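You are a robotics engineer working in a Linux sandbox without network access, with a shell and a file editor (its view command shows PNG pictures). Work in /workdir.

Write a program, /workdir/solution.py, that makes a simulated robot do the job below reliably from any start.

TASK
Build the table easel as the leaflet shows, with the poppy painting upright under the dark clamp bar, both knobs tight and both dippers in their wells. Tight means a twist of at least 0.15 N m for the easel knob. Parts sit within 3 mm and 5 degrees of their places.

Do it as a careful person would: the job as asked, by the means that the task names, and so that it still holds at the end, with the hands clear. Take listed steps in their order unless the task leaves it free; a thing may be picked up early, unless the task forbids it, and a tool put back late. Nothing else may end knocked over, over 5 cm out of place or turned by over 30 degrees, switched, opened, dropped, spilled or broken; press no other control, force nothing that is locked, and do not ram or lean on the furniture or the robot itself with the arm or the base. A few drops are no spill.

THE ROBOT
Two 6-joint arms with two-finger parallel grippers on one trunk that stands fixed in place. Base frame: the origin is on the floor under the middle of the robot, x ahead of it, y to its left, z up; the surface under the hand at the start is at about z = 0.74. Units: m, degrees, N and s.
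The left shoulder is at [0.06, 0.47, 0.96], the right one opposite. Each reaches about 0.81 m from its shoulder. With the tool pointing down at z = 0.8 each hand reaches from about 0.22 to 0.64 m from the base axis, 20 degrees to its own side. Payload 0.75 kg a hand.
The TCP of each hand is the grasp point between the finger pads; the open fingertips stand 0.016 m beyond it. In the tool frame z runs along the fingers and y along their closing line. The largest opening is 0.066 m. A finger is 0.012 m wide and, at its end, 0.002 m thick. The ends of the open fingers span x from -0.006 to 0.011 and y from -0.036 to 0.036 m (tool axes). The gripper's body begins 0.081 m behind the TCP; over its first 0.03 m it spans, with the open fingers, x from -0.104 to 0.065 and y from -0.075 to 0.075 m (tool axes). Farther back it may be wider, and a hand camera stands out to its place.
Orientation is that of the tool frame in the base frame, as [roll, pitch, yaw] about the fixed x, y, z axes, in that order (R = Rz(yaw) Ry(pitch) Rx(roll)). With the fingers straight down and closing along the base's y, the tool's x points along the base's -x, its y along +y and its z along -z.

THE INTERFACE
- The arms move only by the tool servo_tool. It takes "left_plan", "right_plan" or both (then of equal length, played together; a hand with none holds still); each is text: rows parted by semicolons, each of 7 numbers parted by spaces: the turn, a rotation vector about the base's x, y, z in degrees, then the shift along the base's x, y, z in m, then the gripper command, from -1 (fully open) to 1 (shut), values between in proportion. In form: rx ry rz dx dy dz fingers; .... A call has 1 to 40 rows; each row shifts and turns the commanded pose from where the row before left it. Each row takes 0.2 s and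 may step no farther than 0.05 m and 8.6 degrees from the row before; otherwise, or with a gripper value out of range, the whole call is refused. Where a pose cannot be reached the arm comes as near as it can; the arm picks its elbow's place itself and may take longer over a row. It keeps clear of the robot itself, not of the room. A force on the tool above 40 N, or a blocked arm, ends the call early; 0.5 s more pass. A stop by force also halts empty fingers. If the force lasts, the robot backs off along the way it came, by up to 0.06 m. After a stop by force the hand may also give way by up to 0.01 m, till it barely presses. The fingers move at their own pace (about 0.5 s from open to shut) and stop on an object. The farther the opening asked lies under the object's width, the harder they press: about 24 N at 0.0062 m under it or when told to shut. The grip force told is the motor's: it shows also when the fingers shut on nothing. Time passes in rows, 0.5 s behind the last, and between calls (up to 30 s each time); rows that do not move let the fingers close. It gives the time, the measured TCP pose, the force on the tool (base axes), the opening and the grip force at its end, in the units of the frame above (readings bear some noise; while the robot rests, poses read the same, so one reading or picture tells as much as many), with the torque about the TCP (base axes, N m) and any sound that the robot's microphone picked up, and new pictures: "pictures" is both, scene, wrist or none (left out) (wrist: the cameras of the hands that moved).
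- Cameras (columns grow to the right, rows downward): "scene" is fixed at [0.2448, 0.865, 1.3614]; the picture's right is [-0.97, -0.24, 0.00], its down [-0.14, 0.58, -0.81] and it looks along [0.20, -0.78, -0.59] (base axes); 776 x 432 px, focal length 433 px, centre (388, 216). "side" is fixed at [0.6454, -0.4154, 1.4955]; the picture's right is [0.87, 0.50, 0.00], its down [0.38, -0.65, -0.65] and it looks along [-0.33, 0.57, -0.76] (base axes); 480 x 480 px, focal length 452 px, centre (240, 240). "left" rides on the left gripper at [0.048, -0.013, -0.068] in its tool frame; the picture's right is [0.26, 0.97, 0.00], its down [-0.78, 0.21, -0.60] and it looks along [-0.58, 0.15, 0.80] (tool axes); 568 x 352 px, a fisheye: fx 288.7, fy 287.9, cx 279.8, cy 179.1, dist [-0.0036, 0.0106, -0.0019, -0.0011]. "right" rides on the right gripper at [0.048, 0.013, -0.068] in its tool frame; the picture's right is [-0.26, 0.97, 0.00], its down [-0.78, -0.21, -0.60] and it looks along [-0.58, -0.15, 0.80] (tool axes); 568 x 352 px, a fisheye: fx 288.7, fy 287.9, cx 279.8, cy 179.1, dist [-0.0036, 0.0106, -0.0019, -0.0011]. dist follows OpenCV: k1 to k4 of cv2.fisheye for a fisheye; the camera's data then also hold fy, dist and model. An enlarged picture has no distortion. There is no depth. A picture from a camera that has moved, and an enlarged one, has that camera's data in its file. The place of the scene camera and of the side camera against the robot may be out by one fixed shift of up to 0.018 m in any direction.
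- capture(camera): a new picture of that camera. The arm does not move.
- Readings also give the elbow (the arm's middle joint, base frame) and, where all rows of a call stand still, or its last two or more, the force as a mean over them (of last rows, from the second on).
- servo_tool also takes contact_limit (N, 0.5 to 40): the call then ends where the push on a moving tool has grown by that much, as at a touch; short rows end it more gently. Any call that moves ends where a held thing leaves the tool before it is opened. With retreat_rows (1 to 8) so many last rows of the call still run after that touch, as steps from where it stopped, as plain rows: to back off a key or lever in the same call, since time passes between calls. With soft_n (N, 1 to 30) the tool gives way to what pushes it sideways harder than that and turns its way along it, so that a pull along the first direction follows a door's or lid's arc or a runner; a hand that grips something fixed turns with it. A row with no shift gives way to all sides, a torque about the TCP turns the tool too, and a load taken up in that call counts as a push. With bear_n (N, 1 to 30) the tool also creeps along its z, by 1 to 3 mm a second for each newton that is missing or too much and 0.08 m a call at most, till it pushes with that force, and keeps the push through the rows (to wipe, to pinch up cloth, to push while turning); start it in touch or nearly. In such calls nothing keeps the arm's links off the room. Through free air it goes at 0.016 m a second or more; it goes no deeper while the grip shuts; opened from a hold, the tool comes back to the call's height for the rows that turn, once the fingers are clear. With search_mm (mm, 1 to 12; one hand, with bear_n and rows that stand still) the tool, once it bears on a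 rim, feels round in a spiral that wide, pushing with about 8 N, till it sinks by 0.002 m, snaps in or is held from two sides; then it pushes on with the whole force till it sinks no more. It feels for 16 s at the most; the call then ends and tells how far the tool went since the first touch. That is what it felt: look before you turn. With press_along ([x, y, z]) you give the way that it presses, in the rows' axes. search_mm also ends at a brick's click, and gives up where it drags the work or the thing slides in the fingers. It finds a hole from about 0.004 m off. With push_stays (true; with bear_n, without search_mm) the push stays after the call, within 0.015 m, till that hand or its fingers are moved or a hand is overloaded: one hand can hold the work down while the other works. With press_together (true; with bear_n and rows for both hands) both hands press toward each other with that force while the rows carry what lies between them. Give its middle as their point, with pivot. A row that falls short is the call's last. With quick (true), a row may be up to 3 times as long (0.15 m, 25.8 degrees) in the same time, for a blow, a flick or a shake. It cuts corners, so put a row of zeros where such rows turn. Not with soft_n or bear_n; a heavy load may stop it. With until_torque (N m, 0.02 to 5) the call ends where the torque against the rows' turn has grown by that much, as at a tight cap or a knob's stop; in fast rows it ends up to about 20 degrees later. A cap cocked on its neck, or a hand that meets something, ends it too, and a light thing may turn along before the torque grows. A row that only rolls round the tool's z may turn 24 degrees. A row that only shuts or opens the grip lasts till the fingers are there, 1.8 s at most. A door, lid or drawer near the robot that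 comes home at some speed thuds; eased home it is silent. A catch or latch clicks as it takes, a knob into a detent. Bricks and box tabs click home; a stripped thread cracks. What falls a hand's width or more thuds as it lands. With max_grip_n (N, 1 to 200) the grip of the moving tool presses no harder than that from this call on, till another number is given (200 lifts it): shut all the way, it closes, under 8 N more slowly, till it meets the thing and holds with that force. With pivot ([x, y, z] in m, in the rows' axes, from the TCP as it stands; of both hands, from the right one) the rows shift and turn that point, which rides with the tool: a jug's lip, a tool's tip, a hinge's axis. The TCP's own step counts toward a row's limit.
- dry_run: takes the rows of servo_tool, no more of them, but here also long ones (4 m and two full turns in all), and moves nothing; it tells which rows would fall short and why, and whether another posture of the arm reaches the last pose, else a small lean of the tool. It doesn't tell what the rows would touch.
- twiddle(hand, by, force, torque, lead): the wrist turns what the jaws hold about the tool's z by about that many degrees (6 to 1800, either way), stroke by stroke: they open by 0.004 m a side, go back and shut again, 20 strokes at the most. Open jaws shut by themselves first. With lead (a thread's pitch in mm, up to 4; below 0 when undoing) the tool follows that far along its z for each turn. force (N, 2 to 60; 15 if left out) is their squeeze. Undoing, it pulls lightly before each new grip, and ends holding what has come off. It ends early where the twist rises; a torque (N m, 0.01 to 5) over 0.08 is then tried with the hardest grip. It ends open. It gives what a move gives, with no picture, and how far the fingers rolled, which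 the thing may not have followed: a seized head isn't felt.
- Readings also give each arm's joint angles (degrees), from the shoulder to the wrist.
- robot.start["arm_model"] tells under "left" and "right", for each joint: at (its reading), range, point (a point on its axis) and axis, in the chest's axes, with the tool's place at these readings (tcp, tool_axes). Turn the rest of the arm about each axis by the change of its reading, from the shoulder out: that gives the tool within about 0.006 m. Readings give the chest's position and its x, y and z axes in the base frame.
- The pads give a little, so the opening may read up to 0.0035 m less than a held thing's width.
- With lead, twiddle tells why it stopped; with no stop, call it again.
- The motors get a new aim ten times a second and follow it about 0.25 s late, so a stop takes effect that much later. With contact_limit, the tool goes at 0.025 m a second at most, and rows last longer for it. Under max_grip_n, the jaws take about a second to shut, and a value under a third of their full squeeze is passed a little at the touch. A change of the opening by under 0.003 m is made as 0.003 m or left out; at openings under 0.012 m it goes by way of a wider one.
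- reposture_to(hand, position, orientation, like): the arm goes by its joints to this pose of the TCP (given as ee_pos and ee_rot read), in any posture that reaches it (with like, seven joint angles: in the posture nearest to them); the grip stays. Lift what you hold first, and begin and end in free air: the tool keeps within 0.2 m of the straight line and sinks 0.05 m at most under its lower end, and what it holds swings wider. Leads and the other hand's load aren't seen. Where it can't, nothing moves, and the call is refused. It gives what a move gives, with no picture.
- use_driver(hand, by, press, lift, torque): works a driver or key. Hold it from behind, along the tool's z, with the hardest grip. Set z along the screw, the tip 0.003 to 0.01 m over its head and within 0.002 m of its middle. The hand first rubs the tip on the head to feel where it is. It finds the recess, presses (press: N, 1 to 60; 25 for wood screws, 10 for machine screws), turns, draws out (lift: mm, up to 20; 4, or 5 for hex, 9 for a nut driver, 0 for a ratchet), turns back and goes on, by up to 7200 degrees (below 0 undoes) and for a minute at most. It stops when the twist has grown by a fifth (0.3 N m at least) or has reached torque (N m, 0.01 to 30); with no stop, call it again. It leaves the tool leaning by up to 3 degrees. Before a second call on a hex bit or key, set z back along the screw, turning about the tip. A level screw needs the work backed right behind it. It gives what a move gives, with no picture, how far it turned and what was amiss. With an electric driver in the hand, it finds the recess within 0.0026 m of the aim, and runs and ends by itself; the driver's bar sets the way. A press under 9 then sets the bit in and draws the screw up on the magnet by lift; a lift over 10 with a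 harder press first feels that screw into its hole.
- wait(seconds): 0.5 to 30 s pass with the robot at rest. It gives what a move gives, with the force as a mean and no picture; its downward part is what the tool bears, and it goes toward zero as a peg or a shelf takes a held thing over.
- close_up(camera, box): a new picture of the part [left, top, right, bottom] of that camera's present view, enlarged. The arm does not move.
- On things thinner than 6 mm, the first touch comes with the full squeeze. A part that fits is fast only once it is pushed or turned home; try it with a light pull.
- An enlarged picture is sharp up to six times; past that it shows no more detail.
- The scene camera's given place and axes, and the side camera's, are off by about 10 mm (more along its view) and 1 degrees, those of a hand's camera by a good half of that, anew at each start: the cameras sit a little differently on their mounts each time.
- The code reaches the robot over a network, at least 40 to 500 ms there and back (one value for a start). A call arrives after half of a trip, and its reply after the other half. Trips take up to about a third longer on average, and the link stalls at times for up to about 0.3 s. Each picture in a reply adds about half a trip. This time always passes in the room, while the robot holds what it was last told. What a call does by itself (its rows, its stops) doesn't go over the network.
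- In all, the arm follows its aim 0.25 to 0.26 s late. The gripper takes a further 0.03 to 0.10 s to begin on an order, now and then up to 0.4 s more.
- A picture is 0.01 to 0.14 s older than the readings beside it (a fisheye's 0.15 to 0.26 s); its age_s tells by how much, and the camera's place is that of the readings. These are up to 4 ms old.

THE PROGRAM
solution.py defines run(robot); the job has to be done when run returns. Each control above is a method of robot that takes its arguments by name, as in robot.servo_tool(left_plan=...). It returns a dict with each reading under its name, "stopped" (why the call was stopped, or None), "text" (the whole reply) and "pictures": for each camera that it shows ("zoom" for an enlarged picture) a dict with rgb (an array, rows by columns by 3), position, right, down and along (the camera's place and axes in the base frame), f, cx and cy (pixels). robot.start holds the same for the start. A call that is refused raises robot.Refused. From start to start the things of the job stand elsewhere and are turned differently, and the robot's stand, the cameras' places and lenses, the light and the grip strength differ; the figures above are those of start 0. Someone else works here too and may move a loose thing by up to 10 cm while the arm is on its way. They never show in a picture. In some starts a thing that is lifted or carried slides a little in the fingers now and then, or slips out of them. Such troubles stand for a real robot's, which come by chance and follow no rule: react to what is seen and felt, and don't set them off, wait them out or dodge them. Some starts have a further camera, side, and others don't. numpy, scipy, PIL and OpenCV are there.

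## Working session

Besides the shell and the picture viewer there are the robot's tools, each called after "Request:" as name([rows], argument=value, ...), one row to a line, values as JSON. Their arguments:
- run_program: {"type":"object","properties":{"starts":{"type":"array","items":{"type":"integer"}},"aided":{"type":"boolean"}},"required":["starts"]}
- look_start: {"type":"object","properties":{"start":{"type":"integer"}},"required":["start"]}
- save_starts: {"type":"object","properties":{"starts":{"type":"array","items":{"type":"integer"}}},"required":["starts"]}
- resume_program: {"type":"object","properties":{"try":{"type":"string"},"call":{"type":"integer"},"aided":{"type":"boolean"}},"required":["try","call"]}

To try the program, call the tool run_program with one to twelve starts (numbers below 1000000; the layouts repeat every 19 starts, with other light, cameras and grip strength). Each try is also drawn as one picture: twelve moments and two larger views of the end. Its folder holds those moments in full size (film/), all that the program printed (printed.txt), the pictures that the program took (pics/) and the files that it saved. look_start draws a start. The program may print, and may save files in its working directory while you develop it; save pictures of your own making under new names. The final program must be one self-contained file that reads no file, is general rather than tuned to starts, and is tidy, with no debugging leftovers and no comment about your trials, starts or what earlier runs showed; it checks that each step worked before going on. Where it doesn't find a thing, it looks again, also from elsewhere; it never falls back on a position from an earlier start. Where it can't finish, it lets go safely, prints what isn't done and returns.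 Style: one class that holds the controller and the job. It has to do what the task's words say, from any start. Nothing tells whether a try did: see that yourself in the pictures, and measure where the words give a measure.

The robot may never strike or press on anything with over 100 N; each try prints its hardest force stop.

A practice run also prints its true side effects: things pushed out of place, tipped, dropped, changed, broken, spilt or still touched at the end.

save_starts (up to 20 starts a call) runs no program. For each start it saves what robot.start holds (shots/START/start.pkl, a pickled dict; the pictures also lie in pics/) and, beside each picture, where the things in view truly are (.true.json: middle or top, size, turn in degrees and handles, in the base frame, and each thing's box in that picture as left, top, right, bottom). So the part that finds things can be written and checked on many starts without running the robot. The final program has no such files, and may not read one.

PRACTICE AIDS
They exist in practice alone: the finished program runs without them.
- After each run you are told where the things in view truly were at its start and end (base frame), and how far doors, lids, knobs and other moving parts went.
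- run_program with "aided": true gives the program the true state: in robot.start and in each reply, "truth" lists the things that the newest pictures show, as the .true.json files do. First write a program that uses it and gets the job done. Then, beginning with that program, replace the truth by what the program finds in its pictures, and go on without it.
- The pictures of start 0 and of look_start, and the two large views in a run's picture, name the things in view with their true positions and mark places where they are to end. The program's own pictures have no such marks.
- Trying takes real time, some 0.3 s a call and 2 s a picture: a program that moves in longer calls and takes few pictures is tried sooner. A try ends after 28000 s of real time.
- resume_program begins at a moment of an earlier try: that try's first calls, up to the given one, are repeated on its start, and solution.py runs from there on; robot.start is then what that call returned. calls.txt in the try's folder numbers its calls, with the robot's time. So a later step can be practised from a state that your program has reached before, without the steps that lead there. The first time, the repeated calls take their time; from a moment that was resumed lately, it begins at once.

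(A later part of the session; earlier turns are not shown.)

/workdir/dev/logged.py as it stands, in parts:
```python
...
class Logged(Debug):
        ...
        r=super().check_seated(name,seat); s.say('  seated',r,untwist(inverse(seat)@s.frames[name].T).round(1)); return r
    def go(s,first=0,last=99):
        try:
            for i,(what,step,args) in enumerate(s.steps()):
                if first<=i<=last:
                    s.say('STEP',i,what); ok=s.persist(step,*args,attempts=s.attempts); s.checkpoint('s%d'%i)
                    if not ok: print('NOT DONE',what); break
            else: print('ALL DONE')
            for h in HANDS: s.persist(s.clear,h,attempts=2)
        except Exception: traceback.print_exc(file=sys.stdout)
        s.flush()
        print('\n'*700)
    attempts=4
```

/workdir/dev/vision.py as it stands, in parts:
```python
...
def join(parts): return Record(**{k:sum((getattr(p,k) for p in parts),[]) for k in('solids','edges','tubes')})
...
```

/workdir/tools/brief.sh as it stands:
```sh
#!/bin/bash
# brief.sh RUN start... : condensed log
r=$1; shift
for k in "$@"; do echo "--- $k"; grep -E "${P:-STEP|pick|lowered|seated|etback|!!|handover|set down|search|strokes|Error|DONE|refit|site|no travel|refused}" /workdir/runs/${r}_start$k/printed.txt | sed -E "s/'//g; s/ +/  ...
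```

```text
truly, at the end (base frame, m): easel base middle [0.434, 0.05, 0.773], turned 29.0 degrees; easel post middle [0.485, 0.113, 0.896], turned -60.0 degrees; water dipper middle [0.501, 0.002, 0.769], turned -149.0 degrees; easel post middle [0.354, 0.039, 0.896], turned -61.0 degrees; water dipper middle [0.44, -0.032, 0.769], turned -116.0 degrees; easel ledge middle [0.43, 0.057, 0.815], turned 29.0 degrees; poppy painting middle [0.424, 0.065, 0.893], turned 29.0 degrees; easel clamp bar middle [0.415, 0.085, 0.971], turned 29.0 degrees; easel head rail middle [0.408, 0.095, 1.011], turned 29.0 degrees; easel knob middle [0.342, 0.061, 1.026], turned 39.0 degrees; easel knob middle [0.473, 0.134, 1.026], turned -65.0 degrees
seated True [ 2.  -3.5  0.   1.6  0.6 -1.8]
== s14 call 1098 t=1947 cpu=279
[1098] STEP 15 fitting the dipper
[1098] pick dipper 1 right skew 0 merit 2.81 [ 2.  0. 37.] [ 0.17  0.04 -0.98]
Setback: the dipper 1 is not where it was seen
[1115]    unregistered scene 1115
[1121] search ['right board', 'dipper 1']
[1121]    found right board 0.74  [ 508. -209.  760.] up [0. 0. 1.] yaw -92 6
[1121]    found dipper 1 0.70  [ 374. -255.  768.] up [0. 0. 1.] yaw -163 6
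[1135] searched; lost set()
[1135] pick dipper 1 right skew 0 merit 2.62 [-2. -4. 36.] [ 0.09  0.15 -0.98]
[1146]   closed [-0.  -0.1 -0.1 -0.   0.6  0.5] [ 0.3  0.   0.1 -0.9 -0.   0.9] 40.3 marks 21
[1149]   load kept [ 0.3  0.   0.1 -0.9 -0.   0.9] blur 1.9 40.3
[1153]   load MOVED [ 0.1  2.6  0.  -0.8 -0.1  0.4] blur 3.0 40.3
[1155]   load kept [ 0.1  2.6  0.  -0.8 -0.1  0.4] blur 3.1 40.3
[1158]   inspect True [0.51 0.75 1.94 0.46 0.42 0.48]
[1162]   inspect False [0.51 0.75 1.94 0.46 0.42 0.48]
[1162]   inspect False [0.51 0.75 1.94 0.46 0.42 0.48]
[1162]   inspect False [0.51 0.75 1.94 0.46 0.42 0.48]
[1166]   inspect False [0.51 0.75 1.94 0.46 0.42 0.48]
[1170]   inspect False [0.51 0.75 1.94 0.46 0.42 0.48]
[1172]   load kept [-0.6  0.2 -0.1 -0.6  0.1 -0.6] blur 1.2 40.3
[1176]       came 6 [-0.  -0.  -0.2 -0.  -0.6 -0.9]
[1177]       slid 9 [ 0.   0.3 -0.2 -0.3 -0.4 -1.5] [-6.1, -9.1, 2.1]
[1178]       slid -1 [ 0.  -0.1 -0.1  0.3 -0.3  0.2] [2.0, 1.2, 4.9]
[1180]   load kept [-0.6  0.2 -0.1 -0.6  0.1 -0.6] blur 1.2 40.3
[1181]       slid -3 [ 0.2 -0.2  0.3  0.6  0.3  2.1] [-4.8, -4.9, 2.9]
[1181]   lowered [ 0.2 -0.2  0.3  0.6  0.3 -0.9] [-4.8, -4.9, 2.9]
[1188]   inspect True [0.55 0.45 0.5  0.38 0.4  0.56]
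[1188]   seated True [ 0.4 -0.8  0.  -0.1  0.2 -2. ]
== s15 call 1188 t=2128 cpu=296
ALL DONE

start 62: the program ran to its end; ended at 500 s after 289 calls; force stops 0; side effects: none; picture: runs/044_start62/film.png
truly, at the start (base frame, m): easel base middle [0.57, 0.032, 0.773], turned -92.0 degrees; easel post middle [0.505, 0.395, 0.773], turned -90.0 degrees; water dipper middle [0.382, -0.166, 0.769], turned 64.0 degrees; easel post middle [0.505, 0.345, 0.773], turned -90.0 degrees; water dipper middle [0.396, -0.263, 0.769], turned -86.0 degrees; easel ledge middle [0.466, -0.213, 0.776], turned -86.0 degrees; poppy painting middle [0.643, -0.202, 0.824], turned -86.0 degrees; easel clamp bar middle [0.587, -0.195, 0.765], turned -98.0 degrees; easel head rail middle [0.505, 0.285, 0.772], turned 0.0 degrees; easel knob middle [0.387, 0.157, 0.749], turned -68.0 degrees; easel knob middle [0.615, 0.217, 0.758], turned -90.0 degrees; easel parts board middle [0.508, -0.211, 0.759], turned -86.0 degrees; easel parts board middle [0.505, 0.305, 0.752], turned -90.0 degrees
truly, at the end (base frame, m): easel base middle [0.453, 0.069, 0.773], turned 0.0 degrees; easel post middle [0.422, 0.399, 0.77], turned -80.0 degrees; water dipper middle [0.382, -0.166, 0.769], turned 64.0 degrees; easel post middle [0.505, 0.345, 0.773], turned -90.0 degrees; water dipper middle [0.396, -0.263, 0.769], turned -86.0 degrees; easel ledge middle [0.466, -0.213, 0.776], turned -86.0 degrees; poppy painting middle [0.643, -0.202, 0.824], turned -86.0 degrees; easel clamp bar middle [0.587, -0.195, 0.765], turned -98.0 degrees; easel head rail middle [0.505, 0.285, 0.772], turned 0.0 degrees; easel knob middle [0.377, 0.261, 0.758], turned -133.0 degrees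; easel knob middle [0.615, 0.217, 0.758], turned -90.0 degrees
lur 6.6 14.9
[206]   inspect True [0.43 0.3  0.98 0.71 0.92 0.8 ]
[209]   inspect True [0.38 0.26 0.87 0.54 0.69 0.79]
[211]   load kept [ 2.8  2.2  0.6 -2.7  0.4 -0.9] blur 2.8 14.9
[215]       came 6 [ 0.1  0.  -0.   0.2  0.2 -1.1]
[216]       slid 33 [ 0.2 -0.1 -0.1  0.4  0.7  0. ] [-6.2, 3.0, 2.8]
[217]       slid 26 [-0.3  0.2  0.3  1.4 -1.5  6.6] [-9.6, 5.0, 6.4]
[219]   load kept [ 2.8  2.2  0.6 -2.7  0.4 -0.9] blur 3.9 14.9
[220]       slid 17 [-1.4 -0.   0.5  2.9 -6.4 14.7] [-6.7, 3.8, 11.3]
[221]       slid 54 [ 0.1  0.4  0.2 -0.6  1.8 -4.1] [7.2, -2.9, -3.9]
[221]   lowered [ 0.1  0.4  0.2 -0.6  1.8 49.9] [7.2, -2.9, -3.9]
Setback: the post 2 caught on its way down
[235] search []
[235] searched; lost set()
[237]   load MOVEDmeas [ 2.5  5.6  0.5 -3.   0.5 -0.2] blur 7.0 14.9
[239]   load kept [ 2.5  5.6  0.5 -3.   0.5 -0.2] blur 7.8 14.9
[242]   inspect True [0.38 0.22 0.87 0.59 0.8  1.04]
[245]   inspect True [2.49 0.41 2.32 0.6  3.65 4.67]
[248]   inspect True [0.54 0.34 1.31 0.48 0.84 1.2 ]
[251]   load kept [ 3.3  6.   0.8 -1.3  0.9  0.3] blur 3.4 14.9
[267]       came 19 [-0.  -0.2 -0.1 -0.4 -0.6  0.9]
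[268]       slid 33 [-0.2  0.3  0.2 -0.5 -0.6  0.6] [-8.8, 3.3, 3.4]
[269]       slid 26 [-0.9  0.4  0.4  0.9 -2.7  7.4] [-9.1, 4.7, 7.9]
[271]   load kept [ 3.3  6.   0.8 -1.3  0.9  0.3] blur 4.2 14.9
[272]       slid 17 [-1.5  0.1  0.6  3.4 -5.7 16.3] [-8.9, 5.0, 13.5]
[273]       slid 54 [ 0.2  0.5 -0.  -1.1  0.  -5.6] [9.7, -2.3, -3.8]
[273]   lowered [ 0.2  0.5 -0.  -1.1  0.  48.4] [9.7, -2.3, -3.8]
Setback: the post 2 caught on its way down
== s6 call 273 t=466 cpu=189
NOT DONE fitting the post
[273] set down [300. 384. 800.] 102
[277]   load MOVEDmeas [ 2.7  7.   0.7 -2.3  0.6  1.1] blur 7.0 14.9
Setback: the post 2 does not stand where it was put

start 63: the program ran to its end; ended at 2346 s after 1337 calls; force stops 1, the hardest at 40 N; side effects: none; picture: runs/044_start63/film.png
truly, at the start (base frame, m): easel base middle [0.53, 0.017, 0.773], turned -100.0 degrees; easel post middle [0.507, 0.356, 0.773], turned -88.0 degrees; water dipper middle [0.393, -0.149, 0.769], turned 20.0 degrees; easel post middle [0.509, 0.306, 0.773], turned -88.0 degrees; water dipper middle [0.377, -0.281, 0.769], turned -96.0 degrees; easel ledge middle [0.454, -0.243, 0.776], turned -96.0 degrees; poppy painting middle [0.63, -0.261, 0.824], turned -96.0 degrees; easel clamp bar middle [0.555, -0.278, 0.769], turned 87.0 degrees; easel head rail middle [0.51, 0.246, 0.772], turned 2.0 degrees; easel knob middle [0.538, 0.187, 0.758], turned -155.0 degrees; easel knob middle [0.623, 0.181, 0.758], turned -88.0 degrees; easel parts board middle [0.51, 0.266, 0.752], turned -88.0 degrees; easel parts board middle [0.496, -0.248, 0.759], turned -96.0 degrees
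truly, at the end (base frame, m): easel base middle [0.449, 0.021, 0.773], turned -7.0 degrees; easel post middle [0.527, 0.042, 0.896], turned -97.0 degrees; water dipper middle [0.594, -0.377, 0.769], turned 29.0 degrees; easel post middle [0.378, 0.06, 0.896], turned 173.0 degrees; water dipper middle [0.474, -0.057, 0.769], turned -44.0 degrees; easel ledge middle [0.45, 0.029, 0.815], turned -7.0 degrees; poppy painting middle [0.452, 0.039, 0.893], turned -7.0 degrees; easel clamp bar middle [0.454, 0.061, 0.971], turned -7.0 degrees; easel head rail middle [0.456, 0.073, 1.011], turned -7.0 degrees; easel knob middle [0.53, 0.066, 1.026], turned 154.0 degrees; easel knob middle [0.381, 0.084, 1.026], turned -69.0 degrees
 2.23 0.93 1.23 1.04]
Setback: the dipper 2 and its place could not be seen together
[1207] search ['dipper 1']
[1207]    found dipper 1 0.36 askew [175. -79. 757.] up [-0.18 -0.11  0.98] yaw 154 5
[1237] searched; lost {'dipper 1'}
[1240]   load lostmeas [ -5.    4.4  -1.5  -3.7  -1.9 -17.9] blur 1.8 38.1
[1243]   load MOVED [ -5.   -0.9  -1.7  -1.3  -2.  -19. ] blur 2.0 38.1
[1246]   inspect False [1.12 0.81 4.69 0.72 0.77 0.71]
[1250]   inspect False [1.12 0.81 4.69 0.72 0.77 0.71]
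[1254]   inspect True [2.95 4.11 6.15 2.45 0.98 3.17]
[1257]   inspect False [2.95 4.11 6.15 2.45 0.98 3.17]
[1260]   inspect True [2.19 3.51 6.15 1.56 0.49 2.26]
[1263]   inspect False [2.19 3.51 6.15 1.56 0.49 2.26]
[1265]       settle dipper 2 False 2 made good 12.5 [ 0.4 -0.7 -0.5  7.7 -2.9 10.5]
[1267]   load lostmeas [ -6.6 -43.9  -7.4   5.7   0.8 -20.2] blur 3.5 38.1
  !! call 1275 servo_tool stopped in row 4 (right hand): the force on the tool passed its limit at 40 N (the readings are from after the stop); the commanded pose is now the measured one []
[1279]       came 16 [ 0.4 -0.4  0.1  0.8  0.7  4.4]
[1280]       slid 9 [ 0.6 -1.2  0.2  3.8  1.5 11.2] [-13.7, -15.3, 18.8]
[1281]       slid 30 [-0.1  0.5  0.1  0.1 -1.8 -8.4] [7.5, 7.3, -7.0]
[1281]   lowered [-0.1  0.5  0.1  0.1 -1.8 21.6] [7.5, 7.3, -7.0]
Setback: the dipper 2 caught on its way down
[1295] search ['dipper 1']
[1295]    found dipper 1 0.29  [ 163. -130.  759.] up [0. 0. 1.] yaw -0 5
[1325] searched; lost {'dipper 1'}
Setback: the grip on the dipper 2 cannot be changed for one that seats it
== s14 call 1325 t=2314 cpu=328
NOT DONE fitting the dipper
[1325] set down [ 578. -349.  754.] -81
[1328]   load meas [ -5.5 -51.1  -2.4   8.5  -0.3 -28. ] blur 3.1 34.5
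Setback: the dipper 2 does not stand where it was put

start 65: the program ran to its end; ended at 421 s after 170 calls; force stops 1, the hardest at 40 N; side effects: none; picture: runs/044_start65/film.png
truly, at the start (base frame, m): easel base middle [0.473, 0.043, 0.773], turned -89.0 degrees; easel post middle [0.415, 0.436, 0.773], turned -91.0 degrees; water dipper middle [0.291, -0.11, 0.769], turned 129.0 degrees; easel post middle [0.414, 0.386, 0.773], turned -91.0 degrees; water dipper middle [0.304, -0.203, 0.769], turned 99.0 degrees; easel ledge middle [0.369, -0.214, 0.776], turned -89.0 degrees; poppy painting middle [0.546, -0.212, 0.824], turned -89.0 degrees; easel clamp bar middle [0.447, -0.213, 0.771], turned -89.0 degrees; easel head rail middle [0.413, 0.326, 0.772], turned -1.0 degrees; easel knob middle [0.428, 0.174, 0.749], turned 68.0 degrees; easel knob middle [0.522, 0.256, 0.758], turned -91.0 degrees; easel parts board middle [0.413, 0.346, 0.752], turned -91.0 degrees; easel parts board middle [0.411, -0.214, 0.759], turned -89.0 degrees
truly, at the end (base frame, m): easel base middle [0.474, 0.042, 0.773], turned -89.0 degrees; easel post middle [0.415, 0.436, 0.773], turned -91.0 degrees; water dipper middle [0.291, -0.11, 0.769], turned 129.0 degrees; easel post middle [0.414, 0.386, 0.773], turned -91.0 degrees; water dipper middle [0.304, -0.203, 0.769], turned 99.0 degrees; easel ledge middle [0.369, -0.214, 0.776], turned -89.0 degrees; poppy painting middle [0.546, -0.212, 0.824], turned -89.0 degrees; easel clamp bar middle [0.447, -0.213, 0.771], turned -89.0 degrees; easel head rail middle [0.413, 0.326, 0.772], turned -1.0 degrees; easel knob middle [0.449, 0.166, 0.749], turned 70.0 degrees; easel knob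 middle [0.522, 0.256, 0.758], turned -91.0 degrees; easel parts board middle [0.413, 0.346, 0.752], turned -91.0 degrees
16 | knob 1 528 253 758 -95 | knob 2 434 171 747 95 LOST set()
== s0 call 52 t=118 cpu=82
[52] STEP 1 clearing the dipper 1 away
== s1 call 52 t=118 cpu=82
[52] STEP 2 clearing the dipper 2 away
== s2 call 52 t=118 cpu=82
[52] STEP 3 clearing the knob 1 away
== s3 call 52 t=118 cpu=82
[52] STEP 4 clearing the knob 2 away
[52] pick knob 2 left skew 0 merit 1.89 [ 2.  8. 17.] [-0.17 -0.62 -0.77]
[60]       settle left False 2 made good 15.8 [-0.8  1.6 -0.6 13.9  4.3 -8. ]
Setback: the fingers could not get round the knob 2
[76] search ['knob 2']
[76]    found knob 2 0.74  [455. 164. 748.] up [0. 0. 1.] yaw 35 6
[82]    unregistered left 82
[82]    unregistered left 82
[90] searched; lost set()
[90] pick knob 2 left skew 0 merit 2.05 [ 1. -3. 20.] [ 0.  0. -1.]
[100]       settle left False 2 made good 15.2 [  0.1  -0.6   2.1  -1.1  -0.7 -15.1]
Setback: the fingers could not get round the knob 2
[116] search []
[116] searched; lost set()
[116] pick knob 2 left skew 0 merit 1.62 [ 3.  2. 21.] [-0.56 -0.32 -0.77]
[129]       settle left False 3 made good 16.6 [-0.3 -0.4 -0.3 -2.8  3.4 -7.9]
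Setback: the fingers could not get round the knob 2
[145] search ['knob 2']
[145]    found knob 2 0.74  [454. 164. 749.] up [0. 0. 1.] yaw -40 6
[151]    unregistered left 151
[151]    unregistered left 151
[159] searched; lost set()
[159] pick knob 2 left skew 0 merit 1.40 [-3. -2. 19.] [ 0.15  0.09 -0.98]
  !! call 168 servo_tool stopped in row 5 (left hand): the force on the tool passed its limit at 40 N (the readings are from after the stop); the commanded pose is now the measured one []
[168]       settle left False 1 made good 0.0 [  0.1  -0.7  -1.6   0.2  -1.5 -15.1]
Setback: the fingers could not get round the knob 2
== s4 call 169 t=414 cpu=132
NOT DONE clearing the knob 2 away

start 68: the program ran to its end; ended at 1743 s after 996 calls; force stops 0; side effects: none; picture: runs/044_start68/film.png
truly, at the start (base frame, m): easel base middle [0.45, 0.095, 0.773], turned -92.0 degrees; easel post middle [0.389, 0.451, 0.773], turned -85.0 degrees; water dipper middle [0.289, -0.127, 0.769], turned -85.0 degrees; easel post middle [0.393, 0.401, 0.773], turned -85.0 degrees; water dipper middle [0.297, -0.217, 0.769], turned -85.0 degrees; easel ledge middle [0.366, -0.165, 0.776], turned -85.0 degrees; poppy painting middle [0.542, -0.15, 0.824], turned -85.0 degrees; easel clamp bar middle [0.444, -0.158, 0.771], turned -85.0 degrees; easel head rail middle [0.399, 0.342, 0.772], turned 5.0 degrees; easel knob middle [0.41, 0.272, 0.758], turned 39.0 degrees; easel knob middle [0.519, 0.301, 0.758], turned -159.0 degrees; easel parts board middle [0.397, 0.362, 0.752], turned -85.0 degrees; easel parts board middle [0.408, -0.162, 0.759], turned -85.0 degrees; easel leaflet middle [0.74, 0.07, 0.873], turned -81.0 degrees
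truly, at the end (base frame, m): easel base middle [0.323, 0.1, 0.773], turned -108.0 degrees; easel post middle [0.375, 0.161, 0.896], turned 162.0 degrees; water dipper middle [0.264, 0.155, 0.769], turned -126.0 degrees; easel post middle [0.329, 0.019, 0.896], turned 163.0 degrees; water dipper middle [0.242, 0.089, 0.769], turned 111.0 degrees; easel ledge middle [0.331, 0.097, 0.815], turned -108.0 degrees; poppy painting middle [0.341, 0.096, 0.893], turned -108.0 degrees; easel clamp bar middle [0.361, 0.087, 0.971], turned -108.0 degrees; easel head rail middle [0.373, 0.084, 1.011], turned 73.0 degrees; easel knob middle [0.398, 0.154, 1.027], turned -158.0 degrees; easel knob middle [0.353, 0.011, 1.026], turned -130.0 degrees; easel parts board middle [0.397, 0.362, 0.752], turned -85.0 degrees
0.84 0.44 0.42]
[920]   inspect True [0.41 0.46 1.75 0.47 0.31 0.39]
[923]   load kept [ 0.9 -0.3 -0.5 -0.9  0.2  0.2] blur 1.0 41.1
[931]       came 11 [-0.4  0.4  0.1 -0.8 -0.3  0.3]
[932]       slid 9 [-0.1 -0.1 -0.1  0.5 -0.5 -1.4] [0.1, 0.9, 2.6]
[933]       slid -1 [ 0.3 -0.5 -0.2  1.4  0.2  0.8] [-1.1, 2.8, 7.9]
[935]   load kept [ 0.9 -0.3 -0.5 -0.9  0.2  0.2] blur 1.1 41.1
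[936]       slid -3 [ 0.6 -0.5 -0.2  2.1  1.8  2.6] [-4.4, 7.1, 8.1]
[936]   lowered [ 0.6 -0.5 -0.2  2.1  1.8 -0.4] [-4.4, 7.1, 8.1]
[943]   inspect True [0.56 0.45 0.5  0.37 0.36 1.07]
[943]   seated True [-0.3  0.1 -0.   0.2  0.4 -1.7]
== s14 call 943 t=1641 cpu=211
[943] STEP 15 fitting the dipper
[943] pick dipper 1 right skew 0 merit 2.41 [-1. -3. 37.] [ 0. -0. -1.]
[954]   closed [ 0.  -0.2  0.4 -0.7 -0.4 -0.1] [-0.1 -0.5 -0.   0.3  0.1 -2.9] 40.7 marks 41
[957]   load kept [-0.1 -0.5 -0.   0.3  0.1 -2.9] blur 1.0 40.7
[961]   load MOVED [-0.2  0.5 -0.  -0.3  0.  -2.8] blur 1.2 40.7
[963]   load kept [-0.2  0.5 -0.  -0.3  0.  -2.8] blur 1.3 40.7
[966]   inspect True [0.49 0.54 1.94 0.71 0.3  0.42]
[969]   inspect True [0.44 0.48 1.94 0.55 0.27 0.37]
[971]   load kept [-0.2  0.3 -0.  -0.7 -0.1 -2. ] blur 1.1 40.7
[979]       came 10 [ 0.1  0.   0.2 -0.7 -0.4 -1.1]
[980]       slid 9 [-0.1  0.   0.2  0.4 -0.8 -0.2] [0.9, 3.0, 2.1]
[981]       slid -1 [-0.1 -0.1  0.1 -0.1  0.   1.8] [0.4, 1.8, 2.2]
[983]   load kept [-0.2  0.3 -0.  -0.7 -0.1 -2. ] blur 1.1 40.7
[984]       slid -3 [-0.1  0.2  0.1  0.1 -0.   2.2] [3.4, 9.9, 11.2]
[984]   lowered [-0.1  0.2  0.1  0.1 -0.  -0.8] [3.4, 9.9, 11.2]
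[992]   inspect True [0.88 0.89 2.06 2.   0.84 1.79]
[995]   inspect True [0.79 0.78 2.06 1.18 0.61 1.12]
[995]   seated True [ 1.3  0.3  0.   0.9  0.8 -2.2]
== s15 call 995 t=1737 cpu=217
ALL DONE

start 70: the program ran to its end; ended at 2527 s after 1180 calls; force stops 0; side effects: none; picture: runs/044_start70/film.png
truly, at the start (base frame, m): easel base middle [0.524, 0.02, 0.773], turned -93.0 degrees; easel post middle [0.511, 0.365, 0.773], turned -90.0 degrees; water dipper middle [0.39, -0.18, 0.769], turned -103.0 degrees; easel post middle [0.511, 0.315, 0.773], turned -90.0 degrees; water dipper middle [0.391, -0.332, 0.769], turned -86.0 degrees; easel ledge middle [0.461, -0.282, 0.776], turned -86.0 degrees; poppy painting middle [0.637, -0.269, 0.824], turned -86.0 degrees; easel clamp bar middle [0.539, -0.276, 0.771], turned -86.0 degrees; easel head rail middle [0.511, 0.255, 0.772], turned 0.0 degrees; easel knob middle [0.496, 0.196, 0.758], turned -41.0 degrees; easel knob middle [0.621, 0.187, 0.758], turned -90.0 degrees; easel parts board middle [0.503, -0.279, 0.759], turned -86.0 degrees; easel parts board middle [0.511, 0.275, 0.752], turned -90.0 degrees
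truly, at the end (base frame, m): easel base middle [0.45, 0.036, 0.773], turned 1.0 degrees; easel post middle [0.525, 0.067, 0.896], turned -89.0 degrees; water dipper middle [0.486, -0.037, 0.769], turned -135.0 degrees; easel post middle [0.376, 0.065, 0.897], turned -179.0 degrees; water dipper middle [0.417, -0.037, 0.769], turned 104.0 degrees; easel ledge middle [0.451, 0.044, 0.815], turned 1.0 degrees; poppy painting middle [0.449, 0.054, 0.893], turned 1.0 degrees; easel clamp bar middle [0.451, 0.076, 0.971], turned 1.0 degrees; easel head rail middle [0.45, 0.089, 1.011], turned 1.0 degrees; easel knob middle [0.526, 0.092, 1.026], turned 37.0 degrees; easel knob middle [0.376, 0.09, 1.027], turned -42.0 degrees
 0.52 1.92 0.47 0.33 0.42]
[1092]   inspect True [0.5  0.43 1.92 0.39 0.25 0.3 ]
[1095]   load kept [ 0.4 -2.1 -0.2 -0.  -0.1  0.3] blur 1.1 40.5
[1103]       came 11 [ 0.2 -0.3  0.   0.5  0.1  2.5]
[1104]       slid 9 [-0.1  0.   0.3 -0.1  0.7 -0.7] [-7.1, -7.4, 1.1]
[1105]       slid -1 [-0.3  0.   0.2 -0.5  0.1  0.6] [0.8, 0.9, 6.5]
[1107]   load kept [ 0.4 -2.1 -0.2 -0.  -0.1  0.3] blur 1.1 40.5
[1108]       slid -3 [ 0.  -0.   0.1  0.1  0.6  2.5] [-0.4, 0.3, 9.9]
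[1108]   lowered [ 0.  -0.   0.1  0.1  0.6 -0.5] [-0.4, 0.3, 9.9]
[1115]   inspect True [0.51 0.42 0.5  0.39 0.36 0.47]
[1115]   seated True [-0.5  0.8 -0.   0.1  0.3 -1.3]
== s14 call 1115 t=2381 cpu=231
[1115] STEP 15 fitting the dipper
[1115] pick dipper 1 right skew 0 merit 2.87 [ 1. -4. 36.] [-0.04  0.17 -0.98]
[1128]   closed [ 0.1  0.1  0.  -0.   0.1 -0.3] [-0.3  0.8 -0.  -0.2 -0.3 -1. ] 40.8 marks 32
[1131]   load kept [-0.3  0.8 -0.  -0.2 -0.3 -1. ] blur 1.1 40.8
[1135]   load MOVED [-0.4 -0.5 -0.1 -1.4 -0.3 -0.1] blur 1.7 40.5
[1137]   load kept [-0.4 -0.5 -0.1 -1.4 -0.3 -0.1] blur 1.7 40.5
[1140]   inspect True [0.5  0.7  4.44 0.89 0.42 1.68]
[1144]   inspect True [0.37 0.51 4.44 0.45 0.24 0.99]
[1146]   load kept [-1.1  0.5 -0.1  0.4 -0.9 -4.2] blur 2.2 40.5
[1166]       came 22 [ 0.1 -0.4 -0.1  0.8 -0.2  2.8]
[1167]       slid 9 [ 0.5  0.1 -0.1  0.7  1.5  0.7] [-3.1, -2.5, 3.2]
[1168]       slid -1 [ 0.3  0.1 -0.2 -0.6  1.1  1.9] [-1.6, -2.8, 7.8]
[1170]   load kept [-1.1  0.5 -0.1  0.4 -0.9 -4.2] blur 2.2 40.5
[1171]       slid -3 [ 0.5 -0.   0.2 -0.   2.   3.8] [-7.4, -8.0, 6.3]
[1171]   lowered [ 0.5 -0.   0.2 -0.   2.   0.8] [-7.4, -8.0, 6.3]
[1178]   inspect True [0.56 0.44 0.5  0.35 0.36 1.16]
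[1178]   seated True [-0.4 -0.3 -0.  -0.2  0.5 -0.3]
== s15 call 1178 t=2511 cpu=233
ALL DONE

start 72: the program ran to its end; ended at 2378 s after 1145 calls; force stops 1, the hardest at 40 N; side effects: none; picture: runs/044_start72/film.png
truly, at the start (base frame, m): easel base middle [0.578, 0.0, 0.773], turned -4.0 degrees; easel post middle [0.508, 0.346, 0.773], turned -88.0 degrees; water dipper middle [0.402, -0.171, 0.769], turned 44.0 degrees; easel post middle [0.51, 0.296, 0.773], turned -88.0 degrees; water dipper middle [0.392, -0.328, 0.769], turned -174.0 degrees; easel ledge middle [0.477, -0.279, 0.776], turned -91.0 degrees; poppy painting middle [0.654, -0.282, 0.824], turned -91.0 degrees; easel clamp bar middle [0.555, -0.281, 0.771], turned -91.0 degrees; easel head rail middle [0.512, 0.236, 0.772], turned 2.0 degrees; easel knob middle [0.388, 0.124, 0.755], turned -165.0 degrees; easel knob middle [0.624, 0.172, 0.758], turned -88.0 degrees; easel parts board middle [0.519, -0.28, 0.759], turned -91.0 degrees; easel parts board middle [0.511, 0.256, 0.752], turned -88.0 degrees
truly, at the end (base frame, m): easel base middle [0.444, -0.024, 0.773], turned 75.0 degrees; easel post middle [0.435, 0.056, 0.896], turned 165.0 degrees; water dipper middle [0.508, -0.077, 0.769], turned 25.0 degrees; easel post middle [0.396, -0.089, 0.896], turned 165.0 degrees; water dipper middle [0.526, -0.01, 0.769], turned -55.0 degrees; easel ledge middle [0.436, -0.023, 0.815], turned 75.0 degrees; poppy painting middle [0.428, -0.019, 0.893], turned 75.0 degrees; easel clamp bar middle [0.406, -0.014, 0.971], turned 75.0 degrees; easel head rail middle [0.393, -0.01, 1.01], turned -105.0 degrees; easel knob middle [0.372, -0.082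, 1.026], turned -106.0 degrees; easel knob middle [0.411, 0.062, 1.026], turned -72.0 degrees
]       settle dipper 1 True 2 made good 6.9 [ 0.  -0.2 -0.1  0.2 -2.2  1.9]
[1056]   load kept [-1.7 -0.5  0.9  1.  -0.2 -2.5] blur 1.0 41.0
[1076]       came 24 [-0.1 -0.4 -0.1  0.3  0.5  2.3]
[1077]       slid 9 [ 0.4  0.4  0.1 -1.3  0.9 -1.2] [-11.9, -8.5, 1.3]
[1078]       slid -1 [ 0.2  0.5 -0.1 -0.6  0.5  0.3] [-3.1, -2.7, 4.4]
[1080]   load kept [-1.7 -0.5  0.9  1.  -0.2 -2.5] blur 1.1 41.0
[1081]       slid -3 [ 0.2  0.3 -0.3 -0.4 -0.   2.6] [-4.1, -2.5, -0.7]
[1081]   lowered [ 0.2  0.3 -0.3 -0.4 -0.  -0.4] [-4.1, -2.5, -0.7]
[1088]   inspect True [0.46 0.38 0.5  0.37 0.34 0.52]
[1088]   seated True [ 0.3  0.1  0.   0.2 -0.4 -0.4]
== s14 call 1088 t=2264 cpu=231
[1088] STEP 15 fitting the dipper
[1088] pick dipper 2 right skew 0 merit 2.73 [-5.  1. 36.] [ 0.33 -0.09 -0.94]
[1100]   closed [-0.3 -0.1 -0.5  0.8  1.  -0.3] [-0.1 -0.7 -0.   1.1 -0.1 -2.1] 41.0 marks 22
[1103]   load kept [-0.1 -0.7 -0.   1.1 -0.1 -2.1] blur 1.6 41.0
[1106]   load kept [-0.1 -0.7 -0.   1.1 -0.1 -2.1] blur 1.8 41.0
[1108]   load kept [-0.1 -0.7 -0.   1.1 -0.1 -2.1] blur 2.0 41.0
[1111]   inspect True [0.44 0.5  1.74 0.67 0.3  0.4 ]
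[1114]   inspect True [0.32 0.33 1.74 0.31 0.21 0.32]
[1116]   load kept [-0.4  0.3 -0.2  0.9 -0.2 -1.8] blur 1.0 41.0
[1132]       came 18 [-0.1  0.   0.1 -0.3  1.3  2. ]
[1133]       slid 9 [-0.1  0.1  0.3 -0.  -0.4 -1.1] [-9.0, -5.9, 1.7]
[1134]       slid -1 [-0.3 -0.1  0.1  0.3 -1.6  0.5] [2.2, 1.7, 5.9]
[1136]   load kept [-0.4  0.3 -0.2  0.9 -0.2 -1.8] blur 1.2 41.0
[1137]       slid -3 [-0.2 -0.2  0.   0.6 -1.4  2.4] [-1.1, -2.0, 9.1]
[1137]   lowered [-0.2 -0.2  0.   0.6 -1.4 -0.6] [-1.1, -2.0, 9.1]
[1144]   inspect True [1.38 1.17 2.06 0.81 1.05 1.81]
[1144]   seated True [ 1.6  2.4 -0.  -1.3  0.1  0.3]
== s15 call 1144 t=2371 cpu=233
ALL DONE

start 73: the program ran to its end; ended at 2260 s after 1347 calls; force stops 0; side effects: none; picture: runs/044_start73/film.png
truly, at the start (base frame, m): easel base middle [0.593, -0.058, 0.773], turned -91.0 degrees; easel post middle [0.556, 0.304, 0.773], turned -90.0 degrees; water dipper middle [0.438, -0.225, 0.769], turned -46.0 degrees; easel post middle [0.557, 0.254, 0.773], turned -90.0 degrees; water dipper middle [0.451, -0.361, 0.769], turned -85.0 degrees; easel ledge middle [0.52, -0.31, 0.776], turned -85.0 degrees; poppy painting middle [0.696, -0.295, 0.824], turned -85.0 degrees; easel clamp bar middle [0.598, -0.303, 0.771], turned -85.0 degrees; easel head rail middle [0.557, 0.194, 0.772], turned 0.0 degrees; easel knob middle [0.524, 0.149, 0.758], turned 75.0 degrees; easel knob middle [0.667, 0.127, 0.758], turned -90.0 degrees; easel parts board middle [0.562, -0.306, 0.759], turned -85.0 degrees; easel parts board middle [0.557, 0.214, 0.752], turned -90.0 degrees
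truly, at the end (base frame, m): easel base middle [0.454, -0.019, 0.773], turned 0.0 degrees; easel post middle [0.529, 0.011, 0.896], turned -90.0 degrees; water dipper middle [0.42, -0.093, 0.769], turned 152.0 degrees; easel post middle [0.38, 0.011, 0.896], turned 180.0 degrees; water dipper middle [0.49, -0.093, 0.769], turned 27.0 degrees; easel ledge middle [0.455, -0.011, 0.815], turned 0.0 degrees; poppy painting middle [0.457, -0.002, 0.893], turned 0.0 degrees; easel clamp bar middle [0.454, 0.021, 0.971], turned 0.0 degrees; easel head rail middle [0.454, 0.034, 1.01], turned 0.0 degrees; easel knob middle [0.529, 0.035, 1.026], turned 43.0 degrees; easel knob middle [0.38, 0.036, 1.026], turned -51.0 degrees
1236 t=2028 cpu=224
[1236] STEP 15 fitting the dipper
[1236] pick dipper 2 right skew 0 merit 2.91 [-3. -1. 37.] [ 0. -0. -1.]
Setback: the dipper 2 is not where it was seen
[1256]    unregistered scene 1256
[1262] search ['right board', 'dipper 2']
[1262]    found right board 0.74  [ 571. -307.  761.] up [0. 0. 1.] yaw -93 6
[1262]    found dipper 2 0.66  [ 458. -211.  769.] up [0. 0. 1.] yaw 174 6
[1278] searched; lost set()
[1278] pick dipper 2 right skew 0 merit 2.66 [-2. -3. 37.] [ 0. -0. -1.]
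[1294]   closed [-0.1  0.  -0.2  0.8 -0.3  0.1] [-0.9  1.8 -0.   0.8 -0.2  0. ] 40.6 marks 41
[1297]   load MOVED [-0.6  2.2  0.   1.5 -0.1  2.7] blur 1.3 40.8
[1300]   load kept [-0.6  2.2  0.   1.5 -0.1  2.7] blur 1.3 40.8
[1302]   load kept [-0.6  2.2  0.   1.5 -0.1  2.7] blur 1.4 40.8
[1305]   inspect True [0.47 0.62 1.94 0.5  0.36 0.37]
[1308]   inspect True [0.53 0.97 4.44 0.85 0.88 2.34]
[1311]   load kept [ 1.  -0.2 -0.1  1.9 -0.7  1.3] blur 3.4 40.8
[1319]       came 11 [ 0.  -0.   0.   0.5 -0.5  0. ]
[1320]       slid 9 [-0.1  0.   0.1 -1.1  0.7 -0.1] [-0.5, -0.7, 2.6]
[1321]       slid -1 [ 0.  -0.   0.2 -0.3  1.   3.2] [-1.6, 1.5, 7.0]
[1323]   load kept [ 1.  -0.2 -0.1  1.9 -0.7  1.3] blur 3.4 40.8
[1324]       slid -3 [ 0.1 -0.2  0.1  0.3  1.5  5. ] [0.8, 1.3, 14.3]
[1325]       slid -6 [ 0.2 -0.2 -0.1  0.2  1.7  8.1] [-3.5, -1.8, 16.1]
[1325]   lowered [ 0.2 -0.2 -0.1  0.2  1.7  2.1] [-3.5, -1.8, 16.1]
[1332]   inspect True [1.27 1.24 2.06 1.93 1.91 1.8 ]
[1335]   inspect True [0.94 0.94 2.06 0.91 0.67 0.69]
[1338]   inspect True [0.83 0.84 2.06 0.81 0.58 0.66]
[1341]   inspect True [0.92 1.12 2.87 0.79 2.37 1.38]
[1344]   inspect True [0.74 0.96 2.87 0.65 0.55 0.43]
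[1344]   seated True [-4.1  1.2  0.1 -0.8 -1.9 -2.5]
== s15 call 1344 t=2244 cpu=241
ALL DONE

start 74: the program ran to its end; ended at 1878 s after 989 calls; force stops 0; side effects: none; picture: runs/044_start74/film.png
truly, at the start (base frame, m): easel base middle [0.492, 0.001, 0.773], turned 74.0 degrees; easel post middle [0.505, 0.345, 0.773], turned -90.0 degrees; water dipper middle [0.408, -0.171, 0.769], turned -8.0 degrees; easel post middle [0.505, 0.295, 0.773], turned -90.0 degrees; water dipper middle [0.415, -0.291, 0.769], turned 20.0 degrees; easel ledge middle [0.477, -0.276, 0.776], turned -88.0 degrees; poppy painting middle [0.653, -0.27, 0.824], turned -88.0 degrees; easel clamp bar middle [0.561, -0.269, 0.771], turned -71.0 degrees; easel head rail middle [0.505, 0.235, 0.772], turned 0.0 degrees; easel knob middle [0.501, 0.193, 0.758], turned 163.0 degrees; easel knob middle [0.615, 0.167, 0.758], turned -90.0 degrees; easel parts board middle [0.518, -0.275, 0.759], turned -88.0 degrees; easel parts board middle [0.505, 0.255, 0.752], turned -90.0 degrees
truly, at the end (base frame, m): easel base middle [0.443, -0.025, 0.773], turned 72.0 degrees; easel post middle [0.39, -0.087, 0.896], turned 162.0 degrees; water dipper middle [0.525, -0.016, 0.769], turned 1.0 degrees; easel post middle [0.438, 0.055, 0.896], turned 161.0 degrees; water dipper middle [0.501, -0.083, 0.769], turned 93.0 degrees; easel ledge middle [0.435, -0.023, 0.815], turned 71.0 degrees; poppy painting middle [0.427, -0.017, 0.893], turned 71.0 degrees; easel clamp bar middle [0.405, -0.013, 0.971], turned 72.0 degrees; easel head rail middle [0.393, -0.008, 1.011], turned -108.0 degrees; easel knob middle [0.367, -0.078, 1.026], turned -129.0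 degrees; easel knob middle [0.414, 0.063, 1.026], turned -71.0 degrees
 dipper 1 True 2 made good 6.3 [0.1 0.1 0.2 0.1 0.7 1.9]
[919]   load kept [-0.5 -1.9 -0.3 -0.3 -0.1  0.7] blur 1.2 40.9
[923]       came 8 [ 0.   0.1  0.1  0.7 -0.7 -1. ]
[924]       slid 9 [-0.   0.1 -0.  -0.4  0.6 -0.7] [2.5, 2.7, 1.8]
[925]       slid -1 [-0.  -0.3  0.2  0.9 -0.5  3. ] [-1.1, -1.4, 2.1]
[927]   load kept [-0.5 -1.9 -0.3 -0.3 -0.1  0.7] blur 1.7 40.9
[928]       slid -3 [-0.1 -0.4 -0.   1.  -0.5  2.9] [-2.1, -1.3, 5.8]
[928]   lowered [-0.1 -0.4 -0.   1.  -0.5 -0.1] [-2.1, -1.3, 5.8]
[935]   inspect True [0.42 0.36 0.5  0.37 0.34 0.36]
[935]   seated True [ 0.6 -0.2  0.   0.1 -0.1 -0.9]
== s14 call 935 t=1766 cpu=228
[935] STEP 15 fitting the dipper
[935] pick dipper 2 right skew 0 merit 2.60 [ 4.  1. 36.] [-0.17 -0.04 -0.98]
[950]   closed [-0.2 -0.4 -0.2 -1.5  0.3 -0.6] [ 0.4  0.4  0.1  0.6 -0.  -2.5] 40.6 marks 41
[953]   load kept [ 0.4  0.4  0.1  0.6 -0.  -2.5] blur 1.1 40.6
[957]   load kept [ 0.4  0.4  0.1  0.6 -0.  -2.5] blur 1.2 40.6
[959]   load kept [ 0.4  0.4  0.1  0.6 -0.  -2.5] blur 1.2 40.6
[962]   inspect True [0.44 0.43 1.74 0.59 0.33 0.5 ]
[966]   inspect False [0.44 0.43 1.74 0.57 0.33 0.49]
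[970]   inspect True [0.39 0.39 1.74 0.53 0.29 0.47]
[972]   load kept [-0.2  0.2 -0.   0.6 -0.1 -2.4] blur 1.0 40.6
[976]       came 6 [-0.4 -0.1  0.1  0.7 -0.1 -1.4]
[977]       slid 9 [-0.2 -0.3 -0.1  0.5 -1.6  1.7] [-4.8, -4.1, 1.5]
[978]       slid -1 [ 0.  -0.4 -0.3 -0.3  0.8  0.8] [2.0, 0.7, 2.9]
[980]   load MOVED [-0.   1.3  0.   1.  -0.1 -2.8] blur 1.3 40.6
[981]       slid -3 [ 0.  -0.4 -0.1  0.7  0.6  3.2] [-7.9, -6.1, 3.6]
[981]   lowered [ 0.  -0.4 -0.1  0.7  0.6  0.2] [-7.9, -6.1, 3.6]
[988]   inspect True [0.55 0.44 0.5  0.39 0.41 0.52]
[988]   seated True [ 0.2 -1.   0.  -0.2  0.4 -1.2]
== s15 call 988 t=1873 cpu=230
ALL DONE
```

```bash
cd /workdir && python3 - <<'EOF'
p='dev/logged.py'; t=open(p).read()
t=t.replace('''    def go(s,first=0,last=99):
        try:''','''    def go(s,first=0,last=99):
        out=sys.stdout; sys.stdout=open('log.txt','w',buffering=1)
        try:''')
t=t.replace('''        print('\\n'*700)
''','''        sys.stdout.close(); sys.stdout=out
        print(' | '.join(l.strip()[9*l.startswith('Setback'):][:70] for l in open('log.txt') if 'DONE' in l or 'etback' in l or 'Error' in l))
''')
open(p,'w').write(t)
t=open('tools/brief.sh').read().replace('/workdir/runs/${r}_start$k/printed.txt','$(ls /workdir/runs/${r}_start$k/{log,printed}.txt 2>/dev/null | head -1)').replace("ls /workdir","ls /workdir")
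open('tools/brief.sh','w').write(t)
EOF
grep -v '^$' runs/044_start62/printed.txt | sed -n '14,200p' | grep -v '^==' | cut -c1-170 | head -75
```

```text
[38]    found knob 2 0.73  [393. 170. 749.] up [0. 0. 1.] yaw 124 6
[53] searched; lost set()
[53] things base 575 37 774 -92 | left board 510 310 753 -90 | right board 514 -206 760 -86 | painting 649 -197 824 -86 | ledge 471 -208 776 -86 | clamp bar 592 -190 764 
[53] STEP 1 clearing the dipper 1 away
[53] STEP 2 clearing the dipper 2 away
[53] STEP 3 clearing the knob 1 away
[53] STEP 4 clearing the knob 2 away
[53] pick knob 2 left skew 0 merit 2.13 [-3.  1. 20.] [-0. -0. -1.]
[64]   closed [-0.1  0.4  0.2  1.2  0.9  0.2] [ 0.  -1.   0.   1.   0.1 -0.2] 26.8 marks 40
[67]   load kept [ 0.  -1.   0.   1.   0.1 -0.2] blur 1.0 26.8
[67] set down [381. 267. 748.] 60
[70]   load kept [ 0.  -1.   0.   1.   0.1 -0.2] blur 1.1 26.8
[76] STEP 5 standing the base
[76] site [457.  77.] 0 [-63.6, -28.1, -27.6, -27.9, -28.0, -27.4, -10.5, -10.0, -10.6, -12.4, -10.5, -11.0, -10.5, -10.9, -28.6] cpu 80
[76] pick base left skew 0 merit 1.94 [-75. -28.  21.] [ 0.    0.17 -0.98]
[89]   closed [-0.   0.   0.2  0.   0.7 -0.7] [ 0.1  0.1  0.2 -0.3  0.1 -0.7] 31.6 marks 65
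[92]   load kept [ 0.1  0.1  0.2 -0.3  0.1 -0.7] blur 1.4 31.6
[95]   load kept [ 0.1  0.1  0.2 -0.3  0.1 -0.7] blur 1.5 31.6
[95] set down [457.  77. 740.] 0
[98]   load kept [ 0.1  0.1  0.2 -0.3  0.1 -0.7] blur 1.6 31.6
[104] STEP 6 fitting the post
[104] pick post 2 left skew 0 merit 2.89 [ -0.   5. 130.] [ 0.   -0.94 -0.34]
[116]   closed [-0.1 -0.   0.  -1.4 -0.5 -0.8] [ 0.3  0.   0.1 -1.3  0.1 -1.2] 14.9 marks None
[119]   load meas [ 0.4  0.3  0.1 -1.3  0.1 -1.3] blur 4.9 14.9
[122]   load kept [ 0.4  0.3  0.1 -1.3  0.1 -1.3] blur 6.1 14.9
[124]   load kept [ 0.4  0.3  0.1 -1.3  0.1 -1.3] blur 7.2 14.9
[127]   inspect True [0.66 0.32 1.1  0.96 1.86 0.92]
[130]   inspect True [0.39 0.25 0.78 0.51 0.64 0.71]
[132]   load kept [ 0.8  0.3  0.4 -0.7  0.3 -0.5] blur 2.8 14.9
[140]       came 10 [-0.2 -0.2 -0.  -0.7 -0.2  1.6]
[141]       slid 33 [-0.3  0.6  0.4 -1.8 -1.   1.3] [-8.4, 4.5, 5.3]
[142]       slid 26 [-0.9  0.6  0.8  0.2 -3.8  8. ] [-8.5, 4.2, 8.9]
[144]   load kept [ 0.8  0.3  0.4 -0.7  0.3 -0.5] blur 3.9 14.9
[145]       slid 54 [-0.1  1.   0.2 -3.2  0.8 -5.8] [8.2, -4.0, -3.1]
[145]   lowered [-0.1  1.   0.2 -3.2  0.8 48.2] [8.2, -4.0, -3.1]
Setback: the post 2 caught on its way down
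[159] search []
[159] searched; lost set()
[161]   load kept [ 0.8  0.4  0.4 -0.6  0.3 -0.4] blur 5.4 14.9
[163]   load kept [ 0.8  0.4  0.4 -0.6  0.3 -0.4] blur 6.7 14.9
[166]   inspect True [0.73 0.24 0.99 0.63 1.88 0.74]
[169]   inspect True [0.34 0.21 0.81 0.47 0.68 0.62]
[172]   load kept [ 1.4  2.1  0.3 -2.2  0.3 -1.2] blur 2.6 14.9
[180]       came 11 [ 0.3  0.1 -0.1 -0.5  0.4  0.3]
[181]       slid 33 [-0.4 -0.3  0.1  1.4 -1.7  2.9] [-6.2, 3.6, 2.6]
[182]       slid 26 [-0.9 -0.5  0.4  3.4 -3.7  9.6] [-5.0, 3.9, 7.0]
[184]   load kept [ 1.4  2.1  0.3 -2.2  0.3 -1.2] blur 3.8 14.9
[185]       slid 54 [-0.2 -0.1  0.5  2.2  1.  -4.3] [7.8, -3.3, -4.4]
[185]   lowered [-0.2 -0.1  0.5  2.2  1.  49.7] [7.8, -3.3, -4.4]
Setback: the post 2 caught on its way down
[199] search []
[199] searched; lost set()
[201]   load kept [ 1.4  2.2  0.3 -2.2  0.3 -1.1] blur 5.4 14.9
[203]   load kept [ 1.4  2.2  0.3 -2.2  0.3 -1.1] blur 6.6 14.9
[206]   inspect True [0.43 0.3  0.98 0.71 0.92 0.8 ]
[209]   inspect True [0.38 0.26 0.87 0.54 0.69 0.79]
[211]   load kept [ 2.8  2.2  0.6 -2.7  0.4 -0.9] blur 2.8 14.9
[215]       came 6 [ 0.1  0.  -0.   0.2  0.2 -1.1]
[216]       slid 33 [ 0.2 -0.1 -0.1  0.4  0.7  0. ] [-6.2, 3.0, 2.8]
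[217]       slid 26 [-0.3  0.2  0.3  1.4 -1.5  6.6] [-9.6, 5.0, 6.4]
[219]   load kept [ 2.8  2.2  0.6 -2.7  0.4 -0.9] blur 3.9 14.9
[220]       slid 17 [-1.4 -0.   0.5  2.9 -6.4 14.7] [-6.7, 3.8, 11.3]
[221]       slid 54 [ 0.1  0.4  0.2 -0.6  1.8 -4.1] [7.2, -2.9, -3.9]
[221]   lowered [ 0.1  0.4  0.2 -0.6  1.8 49.9] [7.2, -2.9, -3.9]
Setback: the post 2 caught on its way down
[235] search []
[235] searched; lost set()
[237]   load MOVEDmeas [ 2.5  5.6  0.5 -3.   0.5 -0.2] blur 7.0 14.9
[239]   load kept [ 2.5  5.6  0.5 -3.   0.5 -0.2] blur 7.8 14.9
[242]   inspect True [0.38 0.22 0.87 0.59 0.8  1.04]
[245]   inspect True [2.49 0.41 2.32 0.6  3.65 4.67]
[248]   inspect True [0.54 0.34 1.31 0.48 0.84 1.2 ]
[251]   load kept [ 3.3  6.   0.8 -1.3  0.9  0.3] blur 3.4 14.9
[267]       came 19 [-0.  -0.2 -0.1 -0.4 -0.6  0.9]
[268]       slid 33 [-0.2  0.3  0.2 -0.5 -0.6  0.6] [-8.8, 3.3, 3.4]
```

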